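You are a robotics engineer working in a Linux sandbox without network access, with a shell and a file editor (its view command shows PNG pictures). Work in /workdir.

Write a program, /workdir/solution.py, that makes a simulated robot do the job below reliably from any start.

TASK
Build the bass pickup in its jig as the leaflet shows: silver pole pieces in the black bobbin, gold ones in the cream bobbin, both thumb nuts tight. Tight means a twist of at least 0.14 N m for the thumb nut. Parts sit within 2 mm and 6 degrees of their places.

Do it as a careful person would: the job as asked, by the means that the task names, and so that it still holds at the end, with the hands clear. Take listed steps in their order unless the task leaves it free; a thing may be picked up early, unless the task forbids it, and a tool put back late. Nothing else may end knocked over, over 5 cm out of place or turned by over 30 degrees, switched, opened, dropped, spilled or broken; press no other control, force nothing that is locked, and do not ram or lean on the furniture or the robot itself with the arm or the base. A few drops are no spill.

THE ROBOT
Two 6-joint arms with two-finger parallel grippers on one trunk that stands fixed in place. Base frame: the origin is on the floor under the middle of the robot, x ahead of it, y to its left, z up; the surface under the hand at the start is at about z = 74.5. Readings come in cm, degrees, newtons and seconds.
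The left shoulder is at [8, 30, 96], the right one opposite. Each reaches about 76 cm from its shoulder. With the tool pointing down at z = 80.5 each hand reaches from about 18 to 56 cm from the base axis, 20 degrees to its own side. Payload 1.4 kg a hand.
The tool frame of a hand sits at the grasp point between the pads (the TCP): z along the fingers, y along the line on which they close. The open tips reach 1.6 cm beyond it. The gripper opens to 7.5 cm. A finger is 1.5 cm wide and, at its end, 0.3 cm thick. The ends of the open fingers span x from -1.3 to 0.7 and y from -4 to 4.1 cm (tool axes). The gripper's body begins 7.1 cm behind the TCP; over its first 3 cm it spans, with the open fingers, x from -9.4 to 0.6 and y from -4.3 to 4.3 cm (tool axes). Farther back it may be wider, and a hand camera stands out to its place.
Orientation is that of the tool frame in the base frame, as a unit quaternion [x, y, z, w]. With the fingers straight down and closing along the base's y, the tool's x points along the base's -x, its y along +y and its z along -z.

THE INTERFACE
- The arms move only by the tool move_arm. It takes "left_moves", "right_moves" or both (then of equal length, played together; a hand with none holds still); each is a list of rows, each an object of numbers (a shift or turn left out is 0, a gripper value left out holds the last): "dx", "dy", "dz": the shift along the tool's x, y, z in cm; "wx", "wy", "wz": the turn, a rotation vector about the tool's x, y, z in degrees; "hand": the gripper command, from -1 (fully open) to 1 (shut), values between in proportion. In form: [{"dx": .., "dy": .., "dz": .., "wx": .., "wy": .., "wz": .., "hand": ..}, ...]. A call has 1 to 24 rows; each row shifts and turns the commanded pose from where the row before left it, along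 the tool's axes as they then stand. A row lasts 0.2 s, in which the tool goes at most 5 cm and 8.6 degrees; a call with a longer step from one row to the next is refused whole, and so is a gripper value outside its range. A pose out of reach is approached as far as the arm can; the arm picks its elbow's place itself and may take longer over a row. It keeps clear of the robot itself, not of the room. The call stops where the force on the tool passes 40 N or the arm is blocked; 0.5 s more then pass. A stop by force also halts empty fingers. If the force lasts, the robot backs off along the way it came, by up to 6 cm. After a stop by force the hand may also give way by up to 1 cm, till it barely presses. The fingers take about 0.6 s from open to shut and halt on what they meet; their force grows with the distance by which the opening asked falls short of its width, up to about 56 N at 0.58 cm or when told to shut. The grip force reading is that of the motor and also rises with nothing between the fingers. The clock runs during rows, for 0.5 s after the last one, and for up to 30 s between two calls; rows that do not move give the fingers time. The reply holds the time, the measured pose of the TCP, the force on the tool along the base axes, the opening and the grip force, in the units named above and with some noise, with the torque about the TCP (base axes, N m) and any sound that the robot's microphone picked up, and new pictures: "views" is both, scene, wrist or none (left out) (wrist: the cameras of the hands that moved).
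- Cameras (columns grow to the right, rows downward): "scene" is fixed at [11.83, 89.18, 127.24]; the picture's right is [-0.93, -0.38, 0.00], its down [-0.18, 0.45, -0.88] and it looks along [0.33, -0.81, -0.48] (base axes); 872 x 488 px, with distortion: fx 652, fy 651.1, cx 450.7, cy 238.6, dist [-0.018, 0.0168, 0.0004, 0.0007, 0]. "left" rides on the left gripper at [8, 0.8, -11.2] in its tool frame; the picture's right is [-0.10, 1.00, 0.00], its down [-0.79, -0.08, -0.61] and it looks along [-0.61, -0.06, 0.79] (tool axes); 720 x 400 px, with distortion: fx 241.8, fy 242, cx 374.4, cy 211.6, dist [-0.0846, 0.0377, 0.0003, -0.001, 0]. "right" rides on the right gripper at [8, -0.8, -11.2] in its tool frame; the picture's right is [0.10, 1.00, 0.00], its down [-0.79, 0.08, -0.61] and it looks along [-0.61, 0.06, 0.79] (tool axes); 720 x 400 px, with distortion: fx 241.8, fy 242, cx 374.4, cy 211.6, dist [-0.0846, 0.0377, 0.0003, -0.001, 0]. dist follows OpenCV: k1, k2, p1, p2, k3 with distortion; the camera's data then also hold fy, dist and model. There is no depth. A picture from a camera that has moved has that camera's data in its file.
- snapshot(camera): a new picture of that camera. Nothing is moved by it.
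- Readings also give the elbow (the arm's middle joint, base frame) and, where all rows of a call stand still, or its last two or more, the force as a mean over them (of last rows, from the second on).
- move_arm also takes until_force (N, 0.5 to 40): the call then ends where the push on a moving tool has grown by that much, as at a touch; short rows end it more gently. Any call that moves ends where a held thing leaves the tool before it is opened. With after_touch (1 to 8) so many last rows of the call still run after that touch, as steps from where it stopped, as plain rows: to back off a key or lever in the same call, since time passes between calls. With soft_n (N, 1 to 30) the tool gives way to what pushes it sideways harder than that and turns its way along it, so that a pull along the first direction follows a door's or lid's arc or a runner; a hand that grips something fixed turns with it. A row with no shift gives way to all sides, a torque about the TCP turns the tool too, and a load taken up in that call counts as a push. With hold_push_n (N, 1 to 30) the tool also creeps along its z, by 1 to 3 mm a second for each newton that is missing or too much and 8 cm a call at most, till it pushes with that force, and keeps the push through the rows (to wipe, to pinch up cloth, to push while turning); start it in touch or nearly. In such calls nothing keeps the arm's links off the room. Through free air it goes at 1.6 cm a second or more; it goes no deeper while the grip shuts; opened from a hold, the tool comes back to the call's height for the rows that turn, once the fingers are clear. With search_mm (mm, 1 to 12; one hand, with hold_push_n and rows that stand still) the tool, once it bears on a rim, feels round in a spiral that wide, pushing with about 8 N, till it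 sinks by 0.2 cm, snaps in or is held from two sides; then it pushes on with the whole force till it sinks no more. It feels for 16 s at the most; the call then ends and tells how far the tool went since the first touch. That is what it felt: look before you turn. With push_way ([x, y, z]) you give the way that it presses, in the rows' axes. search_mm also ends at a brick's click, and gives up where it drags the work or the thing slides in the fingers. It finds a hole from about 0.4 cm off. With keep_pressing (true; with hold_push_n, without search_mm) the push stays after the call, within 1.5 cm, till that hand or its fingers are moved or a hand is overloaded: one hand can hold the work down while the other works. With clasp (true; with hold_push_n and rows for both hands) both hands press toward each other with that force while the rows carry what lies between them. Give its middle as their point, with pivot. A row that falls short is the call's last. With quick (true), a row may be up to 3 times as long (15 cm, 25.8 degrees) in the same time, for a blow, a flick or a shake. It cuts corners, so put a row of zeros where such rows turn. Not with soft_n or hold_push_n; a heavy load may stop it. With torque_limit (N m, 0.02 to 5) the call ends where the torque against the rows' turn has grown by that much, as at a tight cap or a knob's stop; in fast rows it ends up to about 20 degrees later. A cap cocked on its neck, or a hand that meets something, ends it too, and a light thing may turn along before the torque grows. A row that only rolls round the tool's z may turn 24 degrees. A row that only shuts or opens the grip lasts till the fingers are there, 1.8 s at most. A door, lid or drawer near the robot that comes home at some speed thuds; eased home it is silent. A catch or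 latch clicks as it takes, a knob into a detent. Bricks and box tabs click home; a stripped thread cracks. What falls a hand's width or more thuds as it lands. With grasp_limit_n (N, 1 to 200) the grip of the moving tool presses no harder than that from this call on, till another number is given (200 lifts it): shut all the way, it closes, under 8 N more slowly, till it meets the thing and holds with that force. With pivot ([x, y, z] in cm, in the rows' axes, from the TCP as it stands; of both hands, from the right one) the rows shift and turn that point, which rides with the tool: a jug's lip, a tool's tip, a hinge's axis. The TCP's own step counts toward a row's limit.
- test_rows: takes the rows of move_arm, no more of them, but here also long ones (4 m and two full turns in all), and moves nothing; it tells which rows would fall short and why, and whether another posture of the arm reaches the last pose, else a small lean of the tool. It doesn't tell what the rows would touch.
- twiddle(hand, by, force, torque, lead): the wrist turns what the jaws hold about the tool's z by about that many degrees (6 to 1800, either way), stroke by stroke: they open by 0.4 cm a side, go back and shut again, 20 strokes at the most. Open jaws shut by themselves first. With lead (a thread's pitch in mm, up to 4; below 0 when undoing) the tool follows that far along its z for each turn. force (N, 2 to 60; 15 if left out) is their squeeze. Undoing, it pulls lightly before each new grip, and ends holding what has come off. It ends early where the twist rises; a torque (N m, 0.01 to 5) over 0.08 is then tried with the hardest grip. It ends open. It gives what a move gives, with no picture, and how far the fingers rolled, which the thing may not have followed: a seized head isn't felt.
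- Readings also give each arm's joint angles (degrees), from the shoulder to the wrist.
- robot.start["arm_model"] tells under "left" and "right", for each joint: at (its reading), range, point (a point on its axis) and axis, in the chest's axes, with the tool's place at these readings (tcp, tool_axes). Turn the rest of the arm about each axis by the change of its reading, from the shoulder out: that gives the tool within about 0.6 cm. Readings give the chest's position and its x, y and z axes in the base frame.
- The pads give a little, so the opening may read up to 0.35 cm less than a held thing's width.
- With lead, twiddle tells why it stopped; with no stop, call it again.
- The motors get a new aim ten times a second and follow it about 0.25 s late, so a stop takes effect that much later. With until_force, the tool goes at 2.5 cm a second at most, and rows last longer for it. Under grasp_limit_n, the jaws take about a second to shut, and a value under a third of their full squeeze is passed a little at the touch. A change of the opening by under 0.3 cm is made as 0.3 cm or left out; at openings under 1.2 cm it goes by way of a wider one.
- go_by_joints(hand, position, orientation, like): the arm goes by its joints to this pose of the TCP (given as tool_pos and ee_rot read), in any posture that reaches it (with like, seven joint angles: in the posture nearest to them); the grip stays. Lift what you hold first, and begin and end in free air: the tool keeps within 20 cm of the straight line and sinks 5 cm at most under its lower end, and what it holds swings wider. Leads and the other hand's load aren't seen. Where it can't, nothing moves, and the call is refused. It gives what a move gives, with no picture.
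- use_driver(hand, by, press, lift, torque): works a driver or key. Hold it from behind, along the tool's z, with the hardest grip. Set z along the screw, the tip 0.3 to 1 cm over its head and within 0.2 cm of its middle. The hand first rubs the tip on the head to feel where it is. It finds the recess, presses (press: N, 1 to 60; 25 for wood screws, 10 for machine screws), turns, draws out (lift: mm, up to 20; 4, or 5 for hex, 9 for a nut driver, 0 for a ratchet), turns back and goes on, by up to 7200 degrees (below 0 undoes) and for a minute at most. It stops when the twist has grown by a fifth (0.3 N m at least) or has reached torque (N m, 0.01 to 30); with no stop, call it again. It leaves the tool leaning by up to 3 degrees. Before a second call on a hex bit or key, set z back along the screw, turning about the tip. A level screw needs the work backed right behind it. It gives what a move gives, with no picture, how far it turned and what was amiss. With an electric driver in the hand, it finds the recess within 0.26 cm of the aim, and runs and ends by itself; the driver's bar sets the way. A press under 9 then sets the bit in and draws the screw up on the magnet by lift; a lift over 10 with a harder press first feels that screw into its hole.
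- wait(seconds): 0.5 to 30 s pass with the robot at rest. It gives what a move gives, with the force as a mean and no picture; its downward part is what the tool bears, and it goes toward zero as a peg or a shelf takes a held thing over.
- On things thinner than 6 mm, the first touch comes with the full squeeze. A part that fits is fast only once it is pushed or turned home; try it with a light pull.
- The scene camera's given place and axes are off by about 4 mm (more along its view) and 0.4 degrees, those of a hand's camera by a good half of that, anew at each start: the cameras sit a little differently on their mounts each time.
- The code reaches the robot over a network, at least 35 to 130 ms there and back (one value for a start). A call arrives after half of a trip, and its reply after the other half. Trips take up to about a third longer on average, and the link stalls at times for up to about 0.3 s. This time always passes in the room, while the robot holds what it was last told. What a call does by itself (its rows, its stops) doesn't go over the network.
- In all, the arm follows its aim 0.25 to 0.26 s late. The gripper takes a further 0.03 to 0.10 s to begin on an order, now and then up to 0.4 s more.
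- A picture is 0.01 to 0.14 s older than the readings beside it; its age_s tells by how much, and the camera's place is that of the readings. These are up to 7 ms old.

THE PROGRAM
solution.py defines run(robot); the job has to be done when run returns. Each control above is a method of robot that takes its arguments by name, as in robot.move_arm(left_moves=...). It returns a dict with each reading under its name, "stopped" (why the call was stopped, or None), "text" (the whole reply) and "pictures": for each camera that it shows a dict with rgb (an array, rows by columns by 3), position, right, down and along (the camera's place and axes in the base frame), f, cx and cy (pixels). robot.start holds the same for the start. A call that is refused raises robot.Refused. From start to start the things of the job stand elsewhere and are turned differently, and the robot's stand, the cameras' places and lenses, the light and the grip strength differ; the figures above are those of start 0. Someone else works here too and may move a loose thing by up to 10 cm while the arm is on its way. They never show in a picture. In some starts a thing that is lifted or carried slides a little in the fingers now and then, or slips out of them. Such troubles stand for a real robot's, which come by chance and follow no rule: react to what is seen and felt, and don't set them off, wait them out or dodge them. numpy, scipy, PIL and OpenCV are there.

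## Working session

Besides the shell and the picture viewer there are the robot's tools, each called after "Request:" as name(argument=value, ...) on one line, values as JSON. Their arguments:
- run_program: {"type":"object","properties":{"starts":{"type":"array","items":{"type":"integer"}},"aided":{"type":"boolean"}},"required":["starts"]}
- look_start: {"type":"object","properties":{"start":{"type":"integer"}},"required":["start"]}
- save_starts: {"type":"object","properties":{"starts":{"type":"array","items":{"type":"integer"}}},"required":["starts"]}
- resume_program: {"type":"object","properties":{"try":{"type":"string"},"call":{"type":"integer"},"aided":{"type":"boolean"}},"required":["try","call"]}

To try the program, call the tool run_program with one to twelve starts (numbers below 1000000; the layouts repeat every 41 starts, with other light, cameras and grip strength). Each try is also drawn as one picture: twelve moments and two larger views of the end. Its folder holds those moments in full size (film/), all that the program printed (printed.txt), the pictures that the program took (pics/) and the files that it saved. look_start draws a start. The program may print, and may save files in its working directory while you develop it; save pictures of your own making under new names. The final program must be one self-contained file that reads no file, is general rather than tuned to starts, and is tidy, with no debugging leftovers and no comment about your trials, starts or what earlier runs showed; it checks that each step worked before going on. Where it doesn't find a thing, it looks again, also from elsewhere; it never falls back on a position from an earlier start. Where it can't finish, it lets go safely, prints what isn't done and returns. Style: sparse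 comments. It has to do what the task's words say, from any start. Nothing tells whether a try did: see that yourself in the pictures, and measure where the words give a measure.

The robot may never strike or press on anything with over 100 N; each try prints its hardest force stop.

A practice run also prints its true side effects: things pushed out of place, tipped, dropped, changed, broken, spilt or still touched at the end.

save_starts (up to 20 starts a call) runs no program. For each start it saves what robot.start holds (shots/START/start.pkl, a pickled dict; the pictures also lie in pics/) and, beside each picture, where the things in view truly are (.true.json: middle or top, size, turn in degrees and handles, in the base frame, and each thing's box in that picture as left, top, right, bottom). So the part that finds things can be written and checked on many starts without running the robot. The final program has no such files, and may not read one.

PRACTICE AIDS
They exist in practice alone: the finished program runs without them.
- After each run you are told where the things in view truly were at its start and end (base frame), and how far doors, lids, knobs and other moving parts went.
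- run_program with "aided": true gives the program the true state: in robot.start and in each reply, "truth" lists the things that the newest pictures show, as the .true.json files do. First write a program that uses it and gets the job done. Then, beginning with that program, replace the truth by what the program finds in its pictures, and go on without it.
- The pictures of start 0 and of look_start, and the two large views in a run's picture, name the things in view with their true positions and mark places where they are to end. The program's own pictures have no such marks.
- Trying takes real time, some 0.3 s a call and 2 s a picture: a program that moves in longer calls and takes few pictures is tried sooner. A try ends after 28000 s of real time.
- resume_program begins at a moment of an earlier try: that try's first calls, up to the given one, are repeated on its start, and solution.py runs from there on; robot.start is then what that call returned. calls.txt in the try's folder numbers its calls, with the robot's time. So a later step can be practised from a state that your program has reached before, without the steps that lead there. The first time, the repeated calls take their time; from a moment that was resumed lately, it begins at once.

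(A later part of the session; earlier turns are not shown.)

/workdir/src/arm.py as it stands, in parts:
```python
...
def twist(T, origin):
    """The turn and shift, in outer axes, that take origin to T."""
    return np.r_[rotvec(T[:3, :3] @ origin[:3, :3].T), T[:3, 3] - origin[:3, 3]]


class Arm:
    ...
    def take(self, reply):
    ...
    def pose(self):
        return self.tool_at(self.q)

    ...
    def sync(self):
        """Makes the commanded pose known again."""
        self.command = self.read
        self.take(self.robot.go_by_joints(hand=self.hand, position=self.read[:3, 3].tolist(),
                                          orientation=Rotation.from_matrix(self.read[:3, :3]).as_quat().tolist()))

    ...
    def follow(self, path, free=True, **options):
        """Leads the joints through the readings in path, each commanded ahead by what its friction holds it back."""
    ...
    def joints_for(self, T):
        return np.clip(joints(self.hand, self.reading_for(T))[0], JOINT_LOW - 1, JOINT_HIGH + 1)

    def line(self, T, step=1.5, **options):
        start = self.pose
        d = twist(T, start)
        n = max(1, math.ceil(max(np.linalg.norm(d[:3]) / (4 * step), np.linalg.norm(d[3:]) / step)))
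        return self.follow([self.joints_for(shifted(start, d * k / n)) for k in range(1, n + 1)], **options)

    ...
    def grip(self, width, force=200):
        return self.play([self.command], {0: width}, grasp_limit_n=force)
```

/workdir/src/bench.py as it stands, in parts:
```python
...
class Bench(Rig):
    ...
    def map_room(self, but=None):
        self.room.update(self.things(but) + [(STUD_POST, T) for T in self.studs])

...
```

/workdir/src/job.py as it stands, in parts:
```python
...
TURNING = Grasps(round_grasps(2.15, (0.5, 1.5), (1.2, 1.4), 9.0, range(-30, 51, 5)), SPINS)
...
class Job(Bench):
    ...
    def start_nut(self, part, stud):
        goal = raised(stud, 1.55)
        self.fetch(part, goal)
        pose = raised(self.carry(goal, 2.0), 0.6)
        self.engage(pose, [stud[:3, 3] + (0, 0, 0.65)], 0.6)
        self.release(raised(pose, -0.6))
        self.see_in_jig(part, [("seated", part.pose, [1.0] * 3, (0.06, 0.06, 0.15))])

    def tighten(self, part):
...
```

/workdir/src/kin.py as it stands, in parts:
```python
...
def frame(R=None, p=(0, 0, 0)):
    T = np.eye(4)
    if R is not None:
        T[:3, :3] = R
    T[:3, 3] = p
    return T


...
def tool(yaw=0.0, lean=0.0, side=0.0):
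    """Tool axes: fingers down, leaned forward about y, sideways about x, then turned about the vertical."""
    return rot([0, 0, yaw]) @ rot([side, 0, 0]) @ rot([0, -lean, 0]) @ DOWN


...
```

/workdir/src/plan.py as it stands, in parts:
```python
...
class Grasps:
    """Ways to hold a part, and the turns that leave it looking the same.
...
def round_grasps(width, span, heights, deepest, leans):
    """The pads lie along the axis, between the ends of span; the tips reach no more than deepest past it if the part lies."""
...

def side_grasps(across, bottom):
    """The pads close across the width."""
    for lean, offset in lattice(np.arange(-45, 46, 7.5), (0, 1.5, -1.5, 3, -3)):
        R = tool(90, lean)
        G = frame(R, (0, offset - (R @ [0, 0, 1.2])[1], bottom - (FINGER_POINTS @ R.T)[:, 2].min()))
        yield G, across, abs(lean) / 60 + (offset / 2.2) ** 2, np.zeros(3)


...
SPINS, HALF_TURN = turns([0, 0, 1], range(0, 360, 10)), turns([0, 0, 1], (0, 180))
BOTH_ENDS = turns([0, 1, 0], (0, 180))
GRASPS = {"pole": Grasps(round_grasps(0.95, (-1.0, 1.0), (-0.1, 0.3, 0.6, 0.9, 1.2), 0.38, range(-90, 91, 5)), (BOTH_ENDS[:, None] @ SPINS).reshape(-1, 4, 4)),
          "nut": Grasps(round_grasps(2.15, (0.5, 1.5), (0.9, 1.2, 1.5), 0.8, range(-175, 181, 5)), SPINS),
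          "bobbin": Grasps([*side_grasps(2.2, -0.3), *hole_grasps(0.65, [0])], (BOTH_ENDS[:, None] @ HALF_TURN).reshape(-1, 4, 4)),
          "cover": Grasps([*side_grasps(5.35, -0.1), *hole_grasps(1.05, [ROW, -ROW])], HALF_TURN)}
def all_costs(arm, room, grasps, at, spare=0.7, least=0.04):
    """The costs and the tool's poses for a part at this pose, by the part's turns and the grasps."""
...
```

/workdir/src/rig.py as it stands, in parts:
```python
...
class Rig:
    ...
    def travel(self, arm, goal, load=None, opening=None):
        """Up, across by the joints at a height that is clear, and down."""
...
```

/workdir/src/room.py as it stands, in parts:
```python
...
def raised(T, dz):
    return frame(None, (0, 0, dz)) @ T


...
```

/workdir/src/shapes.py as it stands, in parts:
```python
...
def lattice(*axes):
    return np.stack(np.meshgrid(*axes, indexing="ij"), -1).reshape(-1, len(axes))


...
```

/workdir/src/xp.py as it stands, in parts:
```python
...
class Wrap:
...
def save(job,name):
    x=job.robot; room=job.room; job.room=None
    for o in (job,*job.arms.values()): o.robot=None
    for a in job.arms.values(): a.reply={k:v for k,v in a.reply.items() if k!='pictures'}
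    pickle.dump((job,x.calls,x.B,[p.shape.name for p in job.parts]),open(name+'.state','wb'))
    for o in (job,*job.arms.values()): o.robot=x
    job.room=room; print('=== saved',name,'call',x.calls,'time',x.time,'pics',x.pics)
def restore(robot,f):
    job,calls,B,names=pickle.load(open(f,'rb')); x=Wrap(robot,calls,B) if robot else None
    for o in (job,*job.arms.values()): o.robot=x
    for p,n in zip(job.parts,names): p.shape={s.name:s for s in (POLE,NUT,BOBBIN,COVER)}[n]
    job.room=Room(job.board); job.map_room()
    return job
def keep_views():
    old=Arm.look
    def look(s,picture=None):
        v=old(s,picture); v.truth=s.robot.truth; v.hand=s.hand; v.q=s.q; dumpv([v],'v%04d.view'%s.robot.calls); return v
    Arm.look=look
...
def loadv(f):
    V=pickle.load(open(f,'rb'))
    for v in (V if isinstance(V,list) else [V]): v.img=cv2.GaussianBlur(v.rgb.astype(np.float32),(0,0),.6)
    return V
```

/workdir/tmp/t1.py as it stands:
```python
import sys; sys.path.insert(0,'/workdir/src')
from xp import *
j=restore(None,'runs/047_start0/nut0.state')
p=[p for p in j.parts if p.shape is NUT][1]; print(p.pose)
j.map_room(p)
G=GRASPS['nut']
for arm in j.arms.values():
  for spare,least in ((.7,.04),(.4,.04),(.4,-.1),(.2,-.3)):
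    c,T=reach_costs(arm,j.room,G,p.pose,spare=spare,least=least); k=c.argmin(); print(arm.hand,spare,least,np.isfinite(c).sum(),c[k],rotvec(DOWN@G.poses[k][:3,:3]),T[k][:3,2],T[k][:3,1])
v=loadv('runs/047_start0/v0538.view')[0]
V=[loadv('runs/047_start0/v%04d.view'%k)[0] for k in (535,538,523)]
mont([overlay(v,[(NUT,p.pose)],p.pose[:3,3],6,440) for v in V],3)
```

```bash
cd /workdir; python3 - <<'E'
def sub(f,a,b,n=1):
    s=open(f).read(); assert s.count(a)>=1,(f,a); open(f,'w').write(s.replace(a,b) if n==0 else s.replace(a,b,n))
sub('src/plan.py','def side_grasps(','''def end_grasps(length, offsets):
    """The pads close on the ends of a round part that lies."""
    for way, offset in lattice((1, -1), offsets):
        R = rot([90 * way, 0, 0])
        yield frame(R, -R @ [offset, 0, 1.35]), length, 0.5 + abs(offset), np.zeros(3)


def side_grasps(''')
s=open('src/plan.py').read()
a=s.index('GRASPS = {'); b=s.index('          "bobbin"')
s=s[:a]+'''GRASPS = {"pole": Grasps([*round_grasps(0.95, (-1.0, 1.0), (-0.1, 0.3, 0.6, 0.9, 1.2), 0.38, range(-90, 91, 5)), *end_grasps(2.2, [0])],
                         (BOTH_ENDS[:, None] @ SPINS).reshape(-1, 4, 4)),
          "nut": Grasps([*round_grasps(2.15, (0.5, 1.5), (0.9, 1.2, 1.5), 0.8, range(-175, 181, 5)), *end_grasps(3.0, (0, 0.6, -0.7))], SPINS),
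'''+s[b:]
open('src/plan.py','w').write(s)
E
sed -i 's/(535,538,523)/(536,538,523)/' tmp/t1.py; python3 tmp/t1.py
```

```text
[[ -0.01  -0.43  -0.9   -3.04]
 [  0.01  -0.9    0.43 -10.09]
 [ -1.    -0.     0.01   1.12]
 [  0.     0.     0.     1.  ]]
left 0.7 0.04 3 1.9024141759132647 [  0.   127.28 127.28] [-0.22 -0.45 -0.87] [ 0.9  -0.43 -0.01]
left 0.4 0.04 3 2.024864705950872 [  0.   127.28 127.28] [-0.16 -0.3  -0.94] [ 0.9  -0.43 -0.01]
left 0.4 -0.1 3 2.024864705950872 [  0.   127.28 127.28] [-0.16 -0.3  -0.94] [ 0.9  -0.43 -0.01]
left 0.2 -0.3 3 2.024864705950872 [  0.   127.28 127.28] [-0.16 -0.3  -0.94] [ 0.9  -0.43 -0.01]
right 0.7 0.04 2 0.03405941547927944 [   0.    127.28 -127.28] [ 0.14  0.31 -0.94] [-0.9   0.43  0.01]
right 0.4 0.04 2 0.03405941547927944 [   0.    127.28 -127.28] [ 0.14  0.31 -0.94] [-0.9   0.43  0.01]
right 0.4 -0.1 2 0.03405941547927944 [   0.    127.28 -127.28] [ 0.14  0.31 -0.94] [-0.9   0.43  0.01]
right 0.2 -0.3 3 0.03405941547927944 [   0.    127.28 -127.28] [ 0.14  0.31 -0.94] [-0.9   0.43  0.01]
```

View /workdir/tmp/m.png

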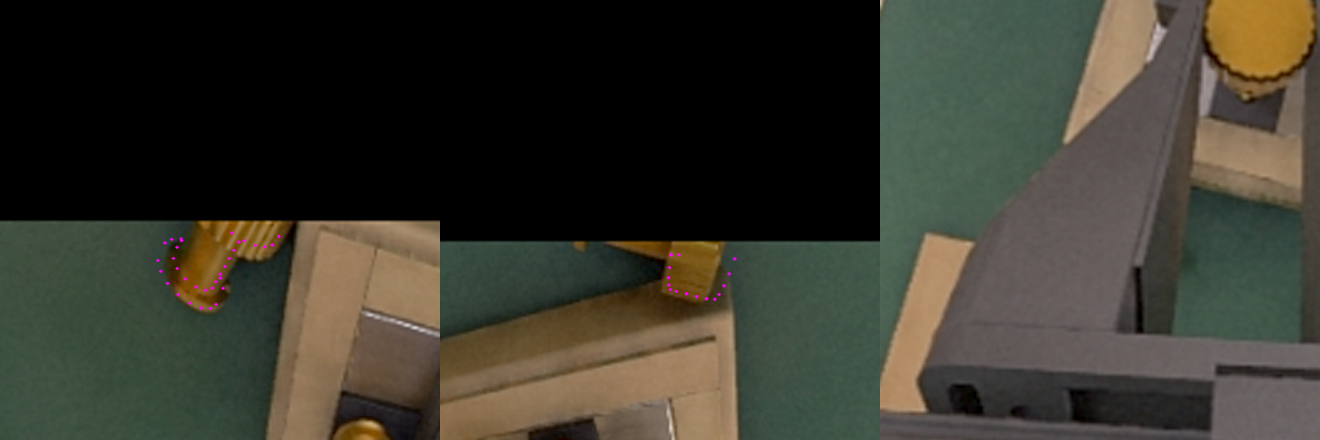

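```bash
cd /workdir; cat > solution.py <<'E'
import sys
sys.path.insert(0,'/workdir/src')
from xp import *
def run(robot):
    j=restore(robot,'/workdir/runs/047_start0/nut0.state'); keep_views()
    nuts=[p for p in j.parts if p.shape is NUT]
    for t in range(3):
        try:
            j.start_nut(nuts[1],j.studs[1]); save(j,'nut1'); break
        except Exception: traceback.print_exc(file=sys.stdout)
        if j.held: sys.stdout=j.robot.out; return
    j.tighten(nuts[0]); save(j,'tight0')
    sys.stdout=j.robot.out
E
```

```text
(no output)
```

Request:
resume_program(try="047_start0", call=538, aided=true)

```text
start 0: the program ran to its end; ended at 1207 s after 243 calls; force stops 0; side effects: none; picture: runs/048_start0/film.png
truly, at the start (base frame, cm): wound bobbin middle [38.6, 30.0, 76.0], turned 79.0 degrees; pole piece middle [47.1, 21.5, 76.5], turned -180.0 degrees; pole piece middle [35.7, -21.8, 75.6], turned 71.0 degrees; pole piece middle [48.8, 47.9, 75.6], turned 6.0 degrees; pole piece middle [37.8, 20.1, 76.5], turned 158.0 degrees; wound bobbin middle [57.3, 14.7, 76.0], turned 99.0 degrees; pole piece middle [28.6, -11.8, 75.6], turned -88.0 degrees; pole piece middle [30.2, 2.8, 75.6], turned -21.0 degrees; pole piece middle [42.8, 3.8, 76.5], turned 109.0 degrees; pole piece middle [29.2, 14.9, 75.6], turned -11.0 degrees; bass pickup cover middle [60.7, -8.7, 76.4], turned -115.0 degrees; thumb nut middle [48.6, -15.4, 76.4], turned -23.0 degrees; thumb nut middle [46.4, -0.1, 76.5], turned 63.0 degrees; pickup baseplate middle [49.5, 10.0, 78.2], turned -90.0 degrees; pickup kit board middle [49.5, 10.0, 76.1], turned -90.0 degrees; yellow band t-shirt middle [51.2, 60.8, 78.0], its own corners (two of the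 hem, then the upper outer ends) [[55.4, 63.4, 74.6], [51.5, 59.7, 74.6], [39.9, 63.5, 74.6], [48.2, 64.4, 74.6]], the middle of its top edge [48.1, 62.9, 80.3], 16% lying open
truly, at the end (base frame, cm): wound bobbin middle [48.3, 9.9, 78.3], turned 89.0 degrees; pole piece middle [48.3, 10.9, 78.8], turned 159.0 degrees; pole piece middle [48.3, 7.1, 78.8], turned 7.0 degrees; pole piece middle [48.3, 9.0, 78.8], turned 167.0 degrees; pole piece middle [48.4, 12.7, 78.8], turned -147.0 degrees; wound bobbin middle [50.7, 9.9, 78.3], turned 89.0 degrees; pole piece middle [50.7, 8.9, 78.8], turned -37.0 degrees; pole piece middle [50.7, 10.8, 78.8], turned 164.0 degrees; pole piece middle [50.6, 7.1, 78.8], turned 99.0 degrees; pole piece middle [50.7, 12.7, 78.8], turned 148.0 degrees; bass pickup cover middle [49.5, 9.9, 78.7], turned -90.0 degrees; thumb nut middle [49.5, 3.8, 79.5], turned 47.0 degrees; thumb nut middle [43.6, 15.8, 76.9], turned 62.0 degrees; pickup baseplate middle [49.5, 9.9, 78.2], turned -90.0 degrees; pickup kit board middle [49.5, 9.9, 76.1], turned -90.0 degrees; pickup leaflet middle [78.0, 10.0, 87.8], turned -90.0 degrees
truly, parts that move: piano eighth octave c key slides from 0 (shut) to 10 (open) mm: -0 at the start, -0 to -0 on the way, -0 at the end; piano seventh octave b key slides from 0 (shut) to 10 (open) mm: -0 at the start, -0 to -0 on the way, -0 at the end; piano seventh octave a key slides from 0 (shut) to 10 (open) mm: -0 at the start, -0 to -0 on the way, -0 at the end; piano seventh octave g key slides from 0 (shut) to 10 (open) mm: -0 at the start, -0 to -0 on the way, -0 at the end
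```

```bash
cd /workdir; ./lg 048 . 230 | grep -v "  aim" | head -120
```

```text
route nut [ -3.04 -10.09   1.12] right cost 4.2 direct inf to [-10.69 -15.23   1.05] [0. 1. 0.] G [   0.    127.28 -127.28] [ 0.    1.35 -0.  ]
  refit nut share 0.31 [ 0.01  0.02 -0.16  0.27 -0.01 -0.  ] [329] TRUE[-0.13 -0.   -0.12] t80 y-63 #540
  off [ 0.06  0.08 -0.35  0.08 -0.11 -4.03] [ 30.55  35.04 102.68   3.58  24.51  25.6 ]
  refit nut share 0.25 [ 0.01  0.03  0.3  -0.    0.01 -0.  ] [225] TRUE[-0.13 -0.01 -0.11] t80 y-63 #542
found nut [ -2.88 -10.06   1.04] [-0.91  0.36  0.19] 0.60985756
Traceback (most recent call last):
  File "solution.py", line 9, in run
    j.start_nut(nuts[1],j.studs[1]); save(j,'nut1'); break
    ~~~~~~~~~~~^^^^^^^^^^^^^^^^^^^^
  File "/workdir/src/job.py", line 125, in start_nut
    self.fetch(part, goal)
    ~~~~~~~~~~^^^^^^^^^^^^
  File "/workdir/src/bench.py", line 229, in fetch
    self.pick(part, arm, T, number)
    ~~~~~~~~~^^^^^^^^^^^^^^^^^^^^^^
  File "/workdir/src/bench.py", line 150, in pick
    raise Trouble(f"the {part.shape.name} was not where it had been")
rig.Trouble: the nut was not where it had been
route nut [ -2.88 -10.06   1.04] right cost 5.0 direct inf to [-10.69 -15.23   1.05] [0. 1. 0.] G [   0.    127.28 -127.28] [ 0.    1.35 -0.  ]
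  refit nut share 0.47 [-0.   -0.01  0.38  0.   -0.01 -0.  ] [254] TRUE[-0.02 -0.03 -0.04] t80 y-63 #549
  off [ 0.16 -0.3   0.44 -0.61  0.19 -3.8 ] [29.72 52.8  65.68 44.78 26.3  31.9 ]
  refit nut share 0.36 [-0.02 -0.06 -0.27  0.03  0.02 -0.  ] [162] TRUE[-0.05 -0.05 -0.04] t80 y-63 #551
  off [ 0.02 -0.26  0.11 -0.2   0.35  0.08] [30.19 54.87 71.22 37.03 26.3  31.8 ]
  refit nut share 0.45 [-0.01 -0.03  0.24  0.03 -0.02 -0.  ] [163] TRUE[-0.08 -0.03 -0.04] t80 y-63 #553
  off [ 0.31  0.41  0.25 -0.18  0.11  0.17] [30.68 54.61 71.5  36.3  25.49 31.5 ]
  closed 2.97 3.0
  refit nut share 0.38 [-0.01 -0.02  0.25  0.02 -0.01  0.  ] [155] TRUE[-0.15 -0.14  0.05] t80 y-62 #555
  in hand [-0.15 -0.02  1.34] [ 0.01  1.   -0.01]
carry cost [0.]
  held nut share 0.40 [ 0.01  0.    0.03  0.03 -0.02  0.02] 371 TRUE[-0.16  0.01  0.09] t91 y-90 #558
  lower [ 0.06  0.07 -0.03 -0.09 -0.09 -0.19]
  held nut share 0.41 [ 0.   -0.    0.   -0.    0.01 -0.01] 348 TRUE[-0.09  0.06  0.09] t91 y-89 #560
  lower [-0.14  0.25 -0.02 -0.11 -0.08  0.02]
route nut [-10.69 -15.23   1.05] left cost 1.4 direct 1.4 to [-0.04  6.06  4.5 ] [-0.  0.  1.] G [ 0. 50.  0.] [0.8  0.   1.57]
  refit nut share 0.49 [ 0.05  0.    0.49 -0.1  -0.49  0.  ] [211] TRUE[-0.01  0.22 -0.05] t80 y74 #567
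  off [ 0.49  0.41  0.43 -0.35 -0.5  -4.26] [-38.96  37.02  98.92  16.81 -29.58 -44.4 ]
  refit nut share 0.41 [ 0.13 -0.   -1.71 -0.07 -0.21  0.01] [169] TRUE[ 0.07  0.43 -0.06] t80 y74 #569
  off [ 0.06 -0.   -1.66  0.04 -0.17  0.02] [-40.01  42.62 100.51   9.6  -28.8  -42.9 ]
  closed 2.06 2.15
  refit nut share 0.50 [-0.01  0.    1.4  -0.06 -0.03 -0.  ] [173] TRUE[-0.    0.46 -0.06] t80 y76 #571
  in hand [-0.99 -0.07  1.64] [ 0.77  0.01 -0.64]
carry cost [0.42]
  held nut share 0.54 [-0.01  0.04 -0.02  0.02 -0.02  0.01] 348 TRUE[-0.08 -0.12  0.49] t9 y33 #575
  held nut share 0.55 [ 0.02  0.27  0.02  0.01 -0.01  0.  ] 339 TRUE[-0.02 -0.05  0.46] t9 y33 #577
  peck left 0.03 d1 0.45 felt 0.42 seen 0.54 shares 0.33 0.47 T [-0.14  0.46 -0.37 -0.16  0.04 -0.42] rim [-0.28  0.41 -0.37 -0.17  0.14 -0.  ] true TRUE[-0.26 -0.06  0.  ] t9 y33 #585 [  2.42  56.56  81.62  48.53 -49.21  83.89]
  in jig seated [-0.09  6.05  4.46] [  0.26  -0.07 -70.  ] seated 0.17 TRUE[-0.91 -0.85  0.14] t36 y32 #592
Traceback (most recent call last):
  File "solution.py", line 9, in run
    j.start_nut(nuts[1],j.studs[1]); save(j,'nut1'); break
    ~~~~~~~~~~~^^^^^^^^^^^^^^^^^^^^
  File "/workdir/src/job.py", line 129, in start_nut
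    self.see_in_jig(part, [("seated", part.pose, [1.0] * 3, (0.06, 0.06, 0.15))])
    ~~~~~~~~~~~~~~~^^^^^^^^^^^^^^^^^^^^^^^^^^^^^^^^^^^^^^^^^^^^^^^^^^^^^^^^^^^^^^
  File "/workdir/src/job.py", line 34, in see_in_jig
    raise Trouble(f"the {part.shape.name} is not where it was put")
rig.Trouble: the nut is not where it was put
Traceback (most recent call last):
  File "solution.py", line 9, in run
    j.start_nut(nuts[1],j.studs[1]); save(j,'nut1'); break
    ~~~~~~~~~~~^^^^^^^^^^^^^^^^^^^^
  File "/workdir/src/job.py", line 125, in start_nut
    self.fetch(part, goal)
    ~~~~~~~~~~^^^^^^^^^^^^
  File "/workdir/src/bench.py", line 228, in fetch
    arm, T, number, target = self.route(part, goal)
                             ~~~~~~~~~~^^^^^^^^^^^^
  File "/workdir/src/bench.py", line 117, in route
    start, end = costs(part.pose) + [[0.3 * (hand not in self.busy)] for hand in HANDS], costs(goal)
                 ~~~~~^^^^^^^^^^^
  File "/workdir/src/bench.py", line 115, in costs
    return np.array([reach_costs(arm, self.room, grasps, at)[0] for arm in self.arms.values()])
                     ~~~~~~~~~~~^^^^^^^^^^^^^^^^^^^^^^^^^^^^
  File "/workdir/src/plan.py", line 88, in reach_costs
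    cost, T = all_costs(*args, **options)
              ~~~~~~~~~^^^^^^^^^^^^^^^^^^
  File "/workdir/src/plan.py", line 74, in all_costs
    T = at @ grasps.alike[:, None] @ grasps.poses
        ~~~^~~~~~~~~~~~~~~~~~~~~~~
ValueError: matmul: Input operand 0 does not have enough dimensions (has 0, gufunc core with signature (n?,k),(k,m?)->(n?,m?) requires 1)
tighten left 13 2.2339093734651 [  7.85 -29.31  29.31] [-23.51 -23.51 -87.75]
  refit nut share 0.46 [ 0.02 -0.06 -0.01 -0.   -0.    0.  ] [378] TRUE[ 0.02 -0.04  0.02] t0 y66 #655
  stroke 0 119 [0.07, 0.06, 0.11] [-8.7, 3.3, 1.3] 2.06 31.4 [-0.13 -0.08  0.06] [ 0.55 -0.03  0.15 -0.04] [-0.11  0.71 -0.86  0.57 -0.22 -0.44]
  refit nut share 0.47 [ 0.13 -0.02 -0.01 -0.05 -0.04 -0.  ] [374] TRUE[0.07 0.   0.  ] t0 y-54 #663
  stroke 1 239 [0.01, -0.2, 0.09] [-8.5, 4.0, 0.8] 2.06 31.7 [0.03 0.08 0.1 ] [-0.26  0.   -0.01 -0.07] [-0.15  0.13  0.3  -0.41 -0.32  0.34]
  refit nut share 0.51 [ 0.13 -0.05 -0.01 -0.06 -0.03 -0.  ] [375] TRUE[ 0.07 -0.    0.03] t0 y7 #670
  stroke 2 359 [0.04, -0.1, 0.03] [-7.5, 2.9, -0.7] 2.06 31.8 [0.04 0.08 0.02] [ 0.03 -0.02 -0.06 -0.03] [-0.13  0.32 -0.14  0.16 -0.37 -0.02]
  stroke 3 479 [0.01, -0.09, 0.08] [-6.4, 2.5, 1.3] 2.06 29.9 [0.03 0.03 0.1 ] [ 0.33 -0.03 -0.04  0.02] [-0.12  0.54 -0.36  0.28 -0.32 -0.39]
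  refit nut share 0.52 [ 0.09 -0.08 -0.   -0.04 -0.04 -0.  ] [377] TRUE[ 0.06  0.   -0.03] t0 y-53 #682
  stroke 4 599 [0.0, -0.03, 0.0] [0.5, -0.3, 1.3] 2.06 32.0 [-0.01  0.04  0.09] [-0.06 -0.08 -0.14  0.02] [-0.06  0.41 -0.09 -0.03 -0.19 -0.03]
  stroke 5 719 [0.03, -0.08, 0.11] [-7.6, 2.5, -0.1] 2.06 32.0 [0.03 0.03 0.01] [ 0.12  0.01 -0.01 -0.13] [-0.23  0.18 -0.01  0.04 -0.13 -0.08]
  stroke 6 839 [0.04, -0.06, 0.08] [-7.9, 2.3, 1.4] 2.06 31.9 [ 0.08 -0.01  0.12] [-0.12 -0.   -0.05 -0.02] [-0.14  0.25  0.14 -0.19 -0.23  0.12]
  stroke 7 959 [0.05, -0.12, 0.05] [4.7, -1.3, 3.4] 2.06 31.8 [-0.01  0.03  0.02] [-0.01  0.01 -0.01 -0.03] [-0.08  0.01  0.65 -0.72 -0.54  0.03]
  refit nut share 0.51 [ 0.13 -0.04 -0.   -0.02 -0.03 -0.  ] [372] TRUE[ 0.03 -0.   -0.03] t0 y8 #704
  stroke 8 1079 [0.07, 0.05, 0.06] [-2.0, 0.9, 1.2] 2.06 31.7 [-0.03  0.09  0.12] [ 0.3  -0.03 -0.04  0.01] [-0.04  0.27  0.18 -0.26 -0.67 -0.33]
  stroke 9 1199 [0.05, 0.02, 0.02] [-5.1, 1.9, 0.5] 2.06 30.0 [ 0.1  -0.01 -0.01] [ 0.03  0.02  0.   -0.07] [-0.2   0.3  -0.1   0.07 -0.24  0.03]
  stroke 10 1319 [0.02, 0.07, 0.12] [-5.8, 2.4, 1.2] 2.06 29.8 [ 0.03  0.03 -0.01] [ 0.31 -0.01 -0.04 -0.07] [-0.04  0.29 -0.    0.02 -0.62 -0.38]
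  stroke 11 1438 [0.04, 0.05, 0.09] [-5.4, 3.2, 1.3] 2.06 31.2 [-0.03 -0.05  0.08] [ 0.14 -0.04 -0.02 -0.06] [-0.06  0.14  0.3  -0.41 -0.54 -0.17]
  refit nut share 0.47 [ 0.1  -0.01 -0.   -0.01 -0.04 -0.  ] [370] TRUE[ 0.02  0.01 -0.04] t0 y71 #726
  stroke 12 1558 [0.0, -0.06, 0.05] [0.2, 0.8, 0.2] 2.06 31.1 [-0.04  0.01 -0.02] [ 0.25 -0.02 -0.02 -0.06] [-0.07  0.07  0.45 -0.55 -0.41 -0.22]
  stroke 13 1678 [0.05, 0.01, 0.11] [-7.9, 3.0, 0.4] 2.06 31.5 [-0.05  0.    0.05] [ 0.12 -0.    0.03 -0.01] [-0.16  0.44 -0.19  0.05 -0.43 -0.08]
  stroke 14 1798 [-0.02, 0.03, 0.09] [-8.1, 4.0, -0.2] 2.06 31.1 [-0.02 -0.03  0.1 ] [ 0.5  -0.   -0.04 -0.02] [-0.1   0.36 -0.07  0.1  -0.44 -0.56]
  stroke 15 1917 [0.13, 0.04, 0.1] [2.4, -1.2, 1.9] 2.06 31.4 [ 0.01 -0.07  0.03] [0.23 0.06 0.03 0.05] [-0.16  0.14  0.57 -0.61 -0.53 -0.16]
  refit nut share 0.44 [ 0.1  -0.11  0.   -0.02 -0.04 -0.  ] [376] TRUE[ 0.04  0.01 -0.05] t0 y-47 #748
  stroke 16 2037 [-0.08, -0.13, 0.07] [0.8, 0.4, 0.1] 2.06 29.8 [ 0.05 -0.01  0.06] [ 0.09 -0.02 -0.17  0.01] [-0.01  0.16  0.38 -0.29 -0.38 -0.18]
  stroke 17 2157 [0.01, 0.04, 0.04] [-5.3, 2.2, 1.0] 2.06 29.4 [ 0.   -0.09  0.07] [ 0.39  0.02  0.02 -0.  ] [-0.18  0.55 -0.43  0.38 -0.35 -0.36]
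  stroke 18 2276 [-0.01, -0.05, 0.09] [-7.0, 2.2, -1.1] 2.06 32.3 [ 0.05 -0.07  0.02] [ 0.75 -0.04  0.02 -0.16] [-0.26  0.02  0.23 -0.21 -0.13 -0.76]
  stroke 19 2396 [-0.05, -0.02, 0.12] [-2.7, 0.6, 0.5] 2.06 34.1 [-0.05 -0.13  0.1 ] [ 0.57 -0.08 -0.02 -0.24] [-0.07 -0.33  0.77 -0.74 -0.44 -0.66]
  refit nut share 0.44 [ 0.07 -0.09  0.   -0.08 -0.02 -0.  ] [356] TRUE[ 0.09 -0.02  0.  ] t0 y2 #770
  stroke 20 2515 [-0.02, 0.01, 0.03] [-3.1, 1.0, 0.1] 2.06 29.2 [0.04 0.03 0.08] [ 0.18 -0.01  0.08 -0.25] [-0.27 -0.02  0.14 -0.3  -0.36 -0.04]
  stroke 21 2635 [-0.06, -0.13, 0.09] [-9.2, 5.0, 1.3] 2.06 31.6 [-0.04 -0.02  0.04] [ 0.14 -0.05 -0.03 -0.27] [-0.17 -0.21  0.43 -0.38 -0.13 -0.15]
=== saved tight0 call 781 time 1206.5 pics 62
```

```bash
cd /workdir; python3 - <<'E'
import sys,glob; sys.path.insert(0,'/workdir/src')
from xp import *
for f in sorted(glob.glob('runs/048_start0/v*.view')):
    k=int(f[-9:-5])
    if k<585: continue
    v=loadv(f)[0]
    n=[(t['centre'],t['yaw'],t['tilt']) for t in v.truth if t['name']=='thumb nut']
    if k>650 or k<600: print(k,n)
E
sed -n '760,781p' runs/048*/calls.txt | tr '\n' ';'; ls exp | tail -30
```

```text
585 [([49.5, 3.8, 79.9], 156.0, 0), ([49.2, 16.0, 80.5], 123.0, 9)]
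590 [([49.5, 3.8, 79.9], 156.0, 0), ([48.5, 15.2, 80.0], 122.0, 36)]
592 [([49.5, 3.8, 79.9], 156.0, 0), ([48.5, 15.2, 80.0], 122.0, 36)]
594 [([49.5, 3.8, 79.9], 156.0, 0), ([48.5, 15.2, 80.0], 122.0, 36)]
596 [([49.5, 3.8, 79.9], 156.0, 0), ([48.5, 15.2, 80.0], 122.0, 36)]
598 [([49.5, 3.8, 79.9], 156.0, 0), ([48.5, 15.2, 80.0], 122.0, 36)]
653 [([49.5, 3.8, 79.9], 156.0, 0), ([48.5, 15.2, 80.0], 122.0, 36)]
655 [([49.5, 3.8, 79.9], 156.0, 0), ([48.5, 15.2, 80.0], 122.0, 36)]
660 [([49.5, 3.8, 79.9], 36.0, 0), ([48.5, 15.2, 80.0], 122.0, 36)]
663 [([49.5, 3.8, 79.9], 36.0, 0), ([48.5, 15.2, 80.0], 122.0, 36)]
667 [([49.5, 3.8, 79.9], -83.0, 0), ([48.5, 15.2, 80.0], 122.0, 36)]
670 [([49.5, 3.8, 79.9], -83.0, 0), ([48.5, 15.2, 80.0], 122.0, 36)]
674 [([49.5, 3.8, 79.8], 157.0, 0), ([48.5, 15.2, 80.0], 122.0, 36)]
682 [([49.5, 3.8, 79.8], 37.0, 0), ([48.5, 15.2, 80.0], 122.0, 36)]
686 [([49.5, 3.8, 79.8], -82.0, 0), ([48.5, 15.2, 80.0], 122.0, 35)]
704 [([49.5, 3.8, 79.7], -82.0, 0), ([48.5, 15.2, 80.0], 122.0, 35)]
708 [([49.5, 3.8, 79.7], 159.0, 0), ([48.5, 15.2, 80.0], 122.0, 35)]
726 [([49.5, 3.8, 79.6], 161.0, 0), ([48.5, 15.2, 80.0], 122.0, 35)]
730 [([49.5, 3.8, 79.6], 41.0, 0), ([48.5, 15.2, 79.9], 122.0, 35)]
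748 [([49.5, 3.8, 79.5], 43.0, 0), ([48.4, 15.2, 79.9], 122.0, 34)]
752 [([49.5, 3.8, 79.5], -77.0, 0), ([48.4, 15.2, 79.9], 122.0, 34)]
770 [([49.5, 3.8, 79.5], 92.0, 0), ([43.6, 15.8, 76.9], 62.0, 180)]
774 [([49.5, 3.8, 79.5], 75.0, 0), ([43.6, 15.8, 76.9], 62.0, 180)]
760 1151.0 s move_arm;761 1156.4 s move_arm;762 1157.8 s move_arm;763 1162.9 s move_arm;764 1163.9 s move_arm;765 1165.1 s move_arm;766 1170.5 s move_arm;767 1171.5 s move_arm;768 1176.6 s move_arm;769 1177.5 s move_arm;770 1177.6 s snapshot;771 1178.9 s move_arm;772 1184.5 s move_arm;773 1186.0 s move_arm;774 1186.3 s snapshot;775 1191.3 s move_arm;776 1192.5 s move_arm;777 1193.6 s move_arm;778 1199.3 s move_arm;779 1200.5 s move_arm;780 1205.5 s move_arm;781 1206.5 s move_arm;
```

```bash
cd /workdir; cat > solution.py <<'E'
import sys
sys.path.insert(0,'/workdir/src')
from xp import *
def run(robot):
    j=restore(robot,'/workdir/runs/048_start0/tight0.state'); keep_views(); x=j.robot
    part=[p for p in j.parts if p.shape is NUT][0]
    j.map_room(part); seat=frame(None,(*part.pose[:2,3],4.1)); arm=j.arms['left']; hand='left'
    cost,T=all_costs(arm,j.room,TURNING,seat,0.9); steps=12
    runs=np.array([np.roll(cost,-k,0) for k in range(steps+1)]); worth=-0.25*runs.max(0)-0.25*runs.mean(0)-0.3*TURNING.costs
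    first,k=np.unravel_index(worth.argmax(),worth.shape); stroke=[T[(first+n)%36,k] for n in range(steps,-1,-1)]
    print(TURNING.poses[k])
    def yaw(): arm.look(); return [(t['centre'],t['yaw']) for t in x.truth if t['name']=='thumb nut'][:1]
    arm.line(raised(stroke[0],3)); print(yaw())
    for force,lim,parts in ((33,None,3),(33,.12,1),(33,.2,1),(45,None,3),(45,.2,1)):
        arm.line(stroke[0]); arm.line(stroke[0]); arm.grip(0,force); print('force',force,lim,arm.width,arm.reply['left_wrist_torque'])
        for n in range(parts):
            path=[arm.joints_for(raised(T,-.05)) for T in stroke[2*n:2*n+3]]
            st=arm.follow([q for a,b in zip(path,path[1:]) for q in ((a+b)/2,b)],free=False,**({'torque_limit':lim} if lim else {}))
            r=arm.reply; print('  ',st,r['left_wrist_torque'],r['left_ft_force'],r['left_grip_force'],path[-1]-arm.q,yaw())
        arm.grip(3.1)
        arm.follow([arm.joints_for(T) for T in stroke[2*parts-1::-1]])
    sys.stdout=x.out
E
```

```text
(no output)
```

Request:
resume_program(try="048_start0", call=781, aided=true)

```text
start 0: the program ran to its end; ended at 1256 s after 46 calls; force stops 0; side effects: none; picture: runs/049_start0/film.png
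truly, at the start (base frame, cm): wound bobbin middle [38.6, 30.0, 76.0], turned 79.0 degrees; pole piece middle [47.1, 21.5, 76.5], turned -180.0 degrees; pole piece middle [35.7, -21.8, 75.6], turned 71.0 degrees; pole piece middle [48.8, 47.9, 75.6], turned 6.0 degrees; pole piece middle [37.8, 20.1, 76.5], turned 158.0 degrees; wound bobbin middle [57.3, 14.7, 76.0], turned 99.0 degrees; pole piece middle [28.6, -11.8, 75.6], turned -88.0 degrees; pole piece middle [30.2, 2.8, 75.6], turned -21.0 degrees; pole piece middle [42.8, 3.8, 76.5], turned 109.0 degrees; pole piece middle [29.2, 14.9, 75.6], turned -11.0 degrees; bass pickup cover middle [60.7, -8.7, 76.4], turned -115.0 degrees; thumb nut middle [48.6, -15.4, 76.4], turned -23.0 degrees; thumb nut middle [46.4, -0.1, 76.5], turned 63.0 degrees; pickup baseplate middle [49.5, 10.0, 78.2], turned -90.0 degrees; pickup kit board middle [49.5, 10.0, 76.1], turned -90.0 degrees; yellow band t-shirt middle [51.2, 60.8, 78.0], its own corners (two of the hem, then the upper outer ends) [[55.4, 63.4, 74.6], [51.5, 59.7, 74.6], [39.9, 63.5, 74.6], [48.2, 64.4, 74.6]], the middle of its top edge [48.1, 62.9, 80.3], 16% lying open
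truly, at the end (base frame, cm): pole piece middle [48.2, 10.9, 78.8], turned 165.0 degrees; pole piece middle [48.2, 7.1, 78.8], turned 7.0 degrees; pole piece middle [48.2, 9.0, 78.8], turned 169.0 degrees; pole piece middle [48.3, 12.8, 78.8], turned -146.0 degrees; pole piece middle [50.6, 9.0, 78.8], turned -35.0 degrees; pole piece middle [50.6, 10.9, 78.8], turned 170.0 degrees; pole piece middle [50.7, 7.0, 78.8], turned 101.0 degrees; pole piece middle [50.6, 12.8, 78.8], turned 147.0 degrees; bass pickup cover middle [49.4, 10.0, 78.7], turned -90.0 degrees; thumb nut middle [49.4, 3.8, 79.5], turned 30.0 degrees; thumb nut middle [43.6, 15.8, 76.9], turned 61.0 degrees; pickup baseplate middle [49.5, 9.9, 78.2], turned -90.0 degrees; pickup kit board middle [49.5, 9.9, 76.1], turned -90.0 degrees; pickup leaflet middle [78.0, 10.0, 87.8], turned -90.0 degrees
truly, parts that move: piano sixth octave b key slides from 0 (shut) to 10 (open) mm: -0 at the start, -0 to -0 on the way, -0 at the end
```

```bash
cd /workdir; ./lg 049 . 330
```

```text
[[-0.87  0.    0.5  -0.52]
 [ 0.    1.    0.    0.  ]
 [-0.5   0.   -0.87  2.11]
 [ 0.    0.    0.    1.  ]]
[([49.5, 3.8, 79.5], 47.0)]
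force 33 None 2.06 [-0.18, -0.08, 0.01]
   None [-0.14, -0.01, 0.16] [6.6, -6.0, 0.4] 31.1 [-0.19  0.13 -0.32  0.12  0.07 -0.39] [([49.5, 3.8, 79.5], 46.0)]
   None [-0.1, 0.07, 0.06] [7.5, -4.6, 0.0] 30.8 [-0.15 -0.15 -0.01 -0.13  0.06 -0.3 ] [([49.4, 3.8, 79.5], 44.0)]
   None [-0.08, 0.05, 0.12] [3.8, -1.2, 0.1] 31.7 [ 0.01 -0.16 -0.02 -0.18 -0.33 -1.14] [([49.4, 3.8, 79.5], 37.0)]
force 33 0.12 2.06 [0.0, 0.01, -0.02]
!! stopped stopped in row 3 (left hand): the torque grew by the amount asked; the commanded pose is now the measured one 798
   stopped in row 3 (left hand): the torque grew by the amount asked; the commanded pose is now the measured one [-0.13, -0.06, 0.02] [-0.2, 0.5, -1.2] 31.1 [  0.71  -4.03   7.81 -10.28  -4.74 -16.56] [([49.4, 3.8, 79.5], 38.0)]
force 33 0.2 2.06 [-0.04, 0.09, -0.06]
   None [-0.18, -0.05, 0.07] [1.4, -0.5, -0.5] 31.0 [-0.14  0.07 -0.26  0.04  0.08 -0.33] [([49.4, 3.7, 79.5], 38.0)]
force 45 None 2.03 [-0.09, 0.01, -0.07]
   None [-0.03, -0.05, 0.12] [0.6, -0.7, -0.1] 44.3 [-0.16 -0.24  0.29 -0.6   0.1  -0.79] [([49.4, 3.7, 79.5], 38.0)]
   None [0.12, 0.18, 0.23] [7.7, -6.2, 0.3] 45.3 [ 0.07 -0.26  0.25 -0.51 -0.59 -1.47] [([49.4, 3.7, 79.5], 36.0)]
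   None [-0.2, 0.09, 0.16] [1.4, -0.4, 2.7] 44.5 [-0.02 -0.11 -0.18  0.03 -0.37 -1.13] [([49.4, 3.7, 79.5], 30.0)]
force 45 0.2 2.06 [0.05, 0.02, -0.05]
   None [-0.1, 0.02, 0.19] [7.2, -3.9, -0.5] 43.9 [-0.2   0.14 -0.48  0.47 -0.06 -0.76] [([49.4, 3.7, 79.5], 29.0)]
```

```bash
cd /workdir; cat > solution.py <<'E'
import sys
sys.path.insert(0,'/workdir/src')
from xp import *
def run(robot):
    j=restore(robot,'/workdir/runs/048_start0/tight0.state'); keep_views(); x=j.robot; x.calls=754
    part=[p for p in j.parts if p.shape is NUT][0]
    arm=j.arms['left']; arm.take(robot.start); arm.sync(); arm.line(raised(arm.pose,4))
    def yaw(): arm.look(); return [(t['centre'],t['yaw']) for t in x.truth if t['name']=='thumb nut'][:1]
    arm=j.use('right'); G=frame(tool(20,0),(*part.pose[:2,3],4.1+1.0+.9))
    j.travel(arm,raised(G,3),opening=3.2); print(yaw()); arm.line(G); yaw(); arm.line(G); print(yaw(),twist(arm.pose,G))
    for by,tq in ((120,.05),(120,.1),(120,.14),(120,.14),(120,.18),(120,.22),(120,.26),(120,.3)):
        r=x.twiddle(hand='right',by=by,force=20,torque=tq,lead=.7); arm.take(r); print(tq,r['text'][:330].replace('\n',' | '),r['right_wrist_torque'],yaw())
    sys.stdout=x.out
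E
```

```text
(no output)
```

Request:
resume_program(try="048_start0", call=754, aided=true)

```text
start 0: the program ran to its end; ended at 1173 s after 29 calls; force stops 0; side effects: none; picture: runs/050_start0/film.png
truly, at the start (base frame, cm): wound bobbin middle [38.6, 30.0, 76.0], turned 79.0 degrees; pole piece middle [47.1, 21.5, 76.5], turned -180.0 degrees; pole piece middle [35.7, -21.8, 75.6], turned 71.0 degrees; pole piece middle [48.8, 47.9, 75.6], turned 6.0 degrees; pole piece middle [37.8, 20.1, 76.5], turned 158.0 degrees; wound bobbin middle [57.3, 14.7, 76.0], turned 99.0 degrees; pole piece middle [28.6, -11.8, 75.6], turned -88.0 degrees; pole piece middle [30.2, 2.8, 75.6], turned -21.0 degrees; pole piece middle [42.8, 3.8, 76.5], turned 109.0 degrees; pole piece middle [29.2, 14.9, 75.6], turned -11.0 degrees; bass pickup cover middle [60.7, -8.7, 76.4], turned -115.0 degrees; thumb nut middle [48.6, -15.4, 76.4], turned -23.0 degrees; thumb nut middle [46.4, -0.1, 76.5], turned 63.0 degrees; pickup baseplate middle [49.5, 10.0, 78.2], turned -90.0 degrees; pickup kit board middle [49.5, 10.0, 76.1], turned -90.0 degrees; yellow band t-shirt middle [51.2, 60.8, 78.0], its own corners (two of the hem, then the upper outer ends) [[55.4, 63.4, 74.6], [51.5, 59.7, 74.6], [39.9, 63.5, 74.6], [48.2, 64.4, 74.6]], the middle of its top edge [48.1, 62.9, 80.3], 16% lying open
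truly, at the end (base frame, cm): pole piece middle [48.3, 10.9, 78.8], turned 160.0 degrees; pole piece middle [48.4, 7.0, 78.8], turned 7.0 degrees; pole piece middle [48.3, 9.0, 78.8], turned 168.0 degrees; pole piece middle [48.4, 12.7, 78.8], turned -146.0 degrees; pole piece middle [50.7, 8.9, 78.8], turned -37.0 degrees; pole piece middle [50.7, 10.8, 78.8], turned 164.0 degrees; pole piece middle [50.7, 7.0, 78.8], turned 99.0 degrees; pole piece middle [50.7, 12.7, 78.8], turned 149.0 degrees; bass pickup cover middle [49.5, 9.9, 78.7], turned -90.0 degrees; thumb nut middle [49.5, 3.8, 79.5], turned -77.0 degrees; thumb nut middle [48.4, 15.2, 79.9], turned 122.0 degrees; pickup baseplate middle [49.6, 9.9, 78.2], turned -90.0 degrees; pickup kit board middle [49.5, 9.9, 76.1], turned -90.0 degrees; pickup leaflet middle [78.0, 10.0, 87.8], turned -90.0 degrees; yellow band t-shirt middle [51.2, 60.8, 78.0], its own corners (two of the hem, then the upper outer ends) [[55.4, 63.4, 74.6], [51.5, 59.7, 74.6], [39.9, 63.5, 74.6], [48.2, 64.4, 74.6]], the middle of its top edge [48.1, 62.9, 80.3], 16% lying open
truly, parts that move: piano sixth octave b key slides from 0 (shut) to 10 (open) mm: -0 at the start, -0 to -0 on the way, -0 at the end
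```

```bash
cd /workdir; ./lg 050 . 530
```

```text
[([49.5, 3.8, 79.5], -77.0)]
[([49.5, 3.8, 79.5], -77.0)] [ 1.03 -1.1  -0.42 -4.38 -3.47  0.5 ]
!! stopped the jaws are shut, and hold nothing 768
0.05 time_s: 1157.5 | left_tool_pos: [23.77, 42.49, 99.18] | left_ee_rot: [-0.334, 0.942, 0.008, -0.018] | left_ft_force: [1.9, 2.0, 1.1] | left_mean force: [2.03, 1.02, 0.99] | left_wrist_torque: [0.07, -0.01, 0.04] | left_grip_width: 3.04 | left_grip_force: 0.0 | left_joint angles: [-34.9, -0.9, 0.0, 103.1, 79.5, 91.4, 4.2] | left_elbow: [7.29, 30.9 [0.0, 0.06, 0.03] [([49.5, 3.8, 79.5], -77.0)]
!! stopped the jaws are shut, and hold nothing 770
0.1 time_s: 1159.7 | left_tool_pos: [23.77, 42.49, 99.18] | left_ee_rot: [-0.334, 0.942, 0.008, -0.018] | left_ft_force: [2.3, 0.1, 0.9] | left_mean force: [2.25, 1.01, 1.05] | left_wrist_torque: [0.06, -0.03, 0.0] | left_grip_width: 3.04 | left_grip_force: 0.0 | left_joint angles: [-34.9, -0.9, 0.0, 103.1, 79.5, 91.4, 4.2] | left_elbow: [7.29, 30.91 [-0.01, 0.0, 0.04] [([49.5, 3.8, 79.5], -77.0)]
!! stopped the jaws are shut, and hold nothing 772
0.14 time_s: 1162.0 | left_tool_pos: [23.77, 42.49, 99.18] | left_ee_rot: [-0.334, 0.942, 0.008, -0.018] | left_ft_force: [2.0, 0.8, 0.5] | left_mean force: [2.17, 0.86, 0.78] | left_wrist_torque: [0.05, -0.03, 0.04] | left_grip_width: 3.04 | left_grip_force: 0.2 | left_joint angles: [-34.9, -0.9, 0.0, 103.1, 79.5, 91.4, 4.2] | left_elbow: [7.29, 30.9 [-0.03, 0.01, 0.05] [([49.5, 3.8, 79.5], -77.0)]
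!! stopped the jaws are shut, and hold nothing 774
0.14 time_s: 1164.2 | left_tool_pos: [23.77, 42.49, 99.18] | left_ee_rot: [-0.334, 0.942, 0.008, -0.018] | left_ft_force: [2.6, 0.9, 1.1] | left_mean force: [2.14, 0.93, 0.93] | left_wrist_torque: [0.04, -0.01, 0.03] | left_grip_width: 3.04 | left_grip_force: 0.0 | left_joint angles: [-34.9, -0.9, 0.0, 103.1, 79.5, 91.4, 4.2] | left_elbow: [7.29, 30.9 [-0.03, 0.04, -0.02] [([49.5, 3.8, 79.5], -77.0)]
!! stopped the jaws are shut, and hold nothing 776
0.18 time_s: 1166.5 | left_tool_pos: [23.77, 42.49, 99.18] | left_ee_rot: [-0.334, 0.942, 0.008, -0.018] | left_ft_force: [1.7, 1.3, 1.0] | left_mean force: [2.17, 0.96, 0.86] | left_wrist_torque: [0.08, -0.03, -0.01] | left_grip_width: 3.04 | left_grip_force: 0.1 | left_joint angles: [-34.9, -0.9, 0.0, 103.1, 79.5, 91.4, 4.2] | left_elbow: [7.29, 30. [-0.01, 0.04, 0.0] [([49.5, 3.8, 79.5], -77.0)]
!! stopped the jaws are shut, and hold nothing 778
0.22 time_s: 1168.7 | left_tool_pos: [23.77, 42.49, 99.18] | left_ee_rot: [-0.334, 0.942, 0.008, -0.018] | left_ft_force: [1.4, 0.3, 0.5] | left_mean force: [2.11, 0.87, 0.74] | left_wrist_torque: [0.08, 0.0, 0.06] | left_grip_width: 3.04 | left_grip_force: 0.1 | left_joint angles: [-34.9, -0.9, 0.0, 103.1, 79.5, 91.4, 4.2] | left_elbow: [7.29, 30.91, [-0.05, 0.05, 0.02] [([49.5, 3.8, 79.5], -77.0)]
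!! stopped the jaws are shut, and hold nothing 780
0.26 time_s: 1171.0 | left_tool_pos: [23.77, 42.49, 99.18] | left_ee_rot: [-0.334, 0.942, 0.008, -0.018] | left_ft_force: [2.6, 1.0, -0.2] | left_mean force: [2.03, 1.24, 0.82] | left_wrist_torque: [0.02, -0.01, 0.0] | left_grip_width: 3.04 | left_grip_force: 0.1 | left_joint angles: [-34.9, -0.9, 0.0, 103.1, 79.5, 91.4, 4.2] | left_elbow: [7.29, 30.9 [-0.03, 0.03, 0.01] [([49.5, 3.8, 79.5], -77.0)]
!! stopped the jaws are shut, and hold nothing 782
0.3 time_s: 1173.2 | left_tool_pos: [23.77, 42.49, 99.18] | left_ee_rot: [-0.334, 0.942, 0.008, -0.018] | left_ft_force: [1.4, 0.9, 1.5] | left_mean force: [2.38, 0.95, 0.84] | left_wrist_torque: [0.04, -0.04, 0.03] | left_grip_width: 3.04 | left_grip_force: 0.2 | left_joint angles: [-34.9, -0.9, 0.0, 103.1, 79.5, 91.4, 4.2] | left_elbow: [7.29, 30.9 [0.0, -0.02, 0.02] [([49.5, 3.8, 79.5], -77.0)]
```

```bash
cd /workdir; ls exp; grep -l -i -E "twiddle|wrist_torque" runs/*/solution.py | head; 
```

```text
runs/005_start0/solution.py
runs/017_start1/solution.py
runs/018_start1/solution.py
runs/019_start1/solution.py
runs/020_start1/solution.py
runs/049_start0/solution.py
runs/050_start0/solution.py
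```

```bash
cd /workdir; for r in 019 020; do echo == $r; cat runs/${r}_start1/solution.py | tail -22 | cut -c1-260; tail -42 runs/${r}_start1/printed.txt | cut -c1-200; done
```

```text
== 019
import sys
sys.path.insert(0,'/workdir/src')
from xp import *
from clear import *
def run(robot):
    x=X(robot,'/workdir/runs/018_start1/turned.state'); a=x.A['right']; H=x.keep['H']
    v=x.look(a,'go'); z=x.true('thumb nut',v.tool[:3,3])[0][2]
    def at(yaw,z): return frame(rot([0,0,yaw]),(0,-STUD,z))@inv(H)
    for k in range(40):
        a.line(at(60,z),2); a.settle(np.array([0,-STUD,z]),H[:3,3],(.1,.1,.2),3); a.grip(0,20); p0=a.pose
        st=a.follow([a.joints_for(at(y,z-.3)) for y in np.linspace(60,-60,20)[1:]],free=False,torque_limit=.25); m=a.reply['right_wrist_torque']; f=a.reply['right_grip_force']; e=(a.pose@H)[:3,3]
        dq=joints('right',a.command)[0]-a.q; txt=a.reply['text']
        if st: print(txt); x.save('tight')
        a.grip(3.0); v=x.look(a,'stroke'); t=x.true('thumb nut',v.tool[:3,3]); z=t[0][2]; print(k,st,'turned',twist(a.pose,p0)[2].round(),m,f,e,dq,t,x.true('pickup baseplate',v.tool[:3,3])[0],x.calls)
        if st or z<3.86: break
    x.save('turned')
    sys.stdout=x.out
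== 020
import sys
sys.path.insert(0,'/workdir/src')
from xp import *
from clear import *
def run(robot):
    x=X(robot,'/workdir/runs/019_start1/turned.state'); a=x.A['right']; H=x.keep['H']; a.droop[:]=0
    v=x.look(a,'go'); z=4.1
    def at(yaw,z): return frame(rot([0,0,yaw]),(0,-STUD,z))@inv(H)
    for g in (10,15,25,25,30,35,40,45,200,200):
        a.line(at(30,z),2); a.settle(np.array([0,-STUD,z]),H[:3,3],(.1,.1,.2),3); a.grip(0,g); p0=a.pose; ms=[]
        for y0 in (30,10,-10):
            st=a.follow([a.joints_for(at(y,z-.1)) for y in np.linspace(y0,y0-20,6)[1:]],free=False); ms.append((a.reply['right_wrist_torque'][2],round(float((joints('right',a.command)[0]-a.q)[5]),2))); f=a.reply['right_grip_force']; e=(a.pose@H)[:3,3]
            if 'crack' in a.reply['text'] or st: print(a.reply['text'])
        txt=a.reply['text']
        a.grip(3.0); v=x.look(a,'stroke'); t=x.true('thumb nut',v.tool[:3,3]); print(g,st,'turned',twist(a.pose,p0)[2].round(),ms,f,e,t,x.true('pickup baseplate',v.tool[:3,3]),x.calls)
    print(txt); print(x.truth)
    sys.stdout=x.out
```

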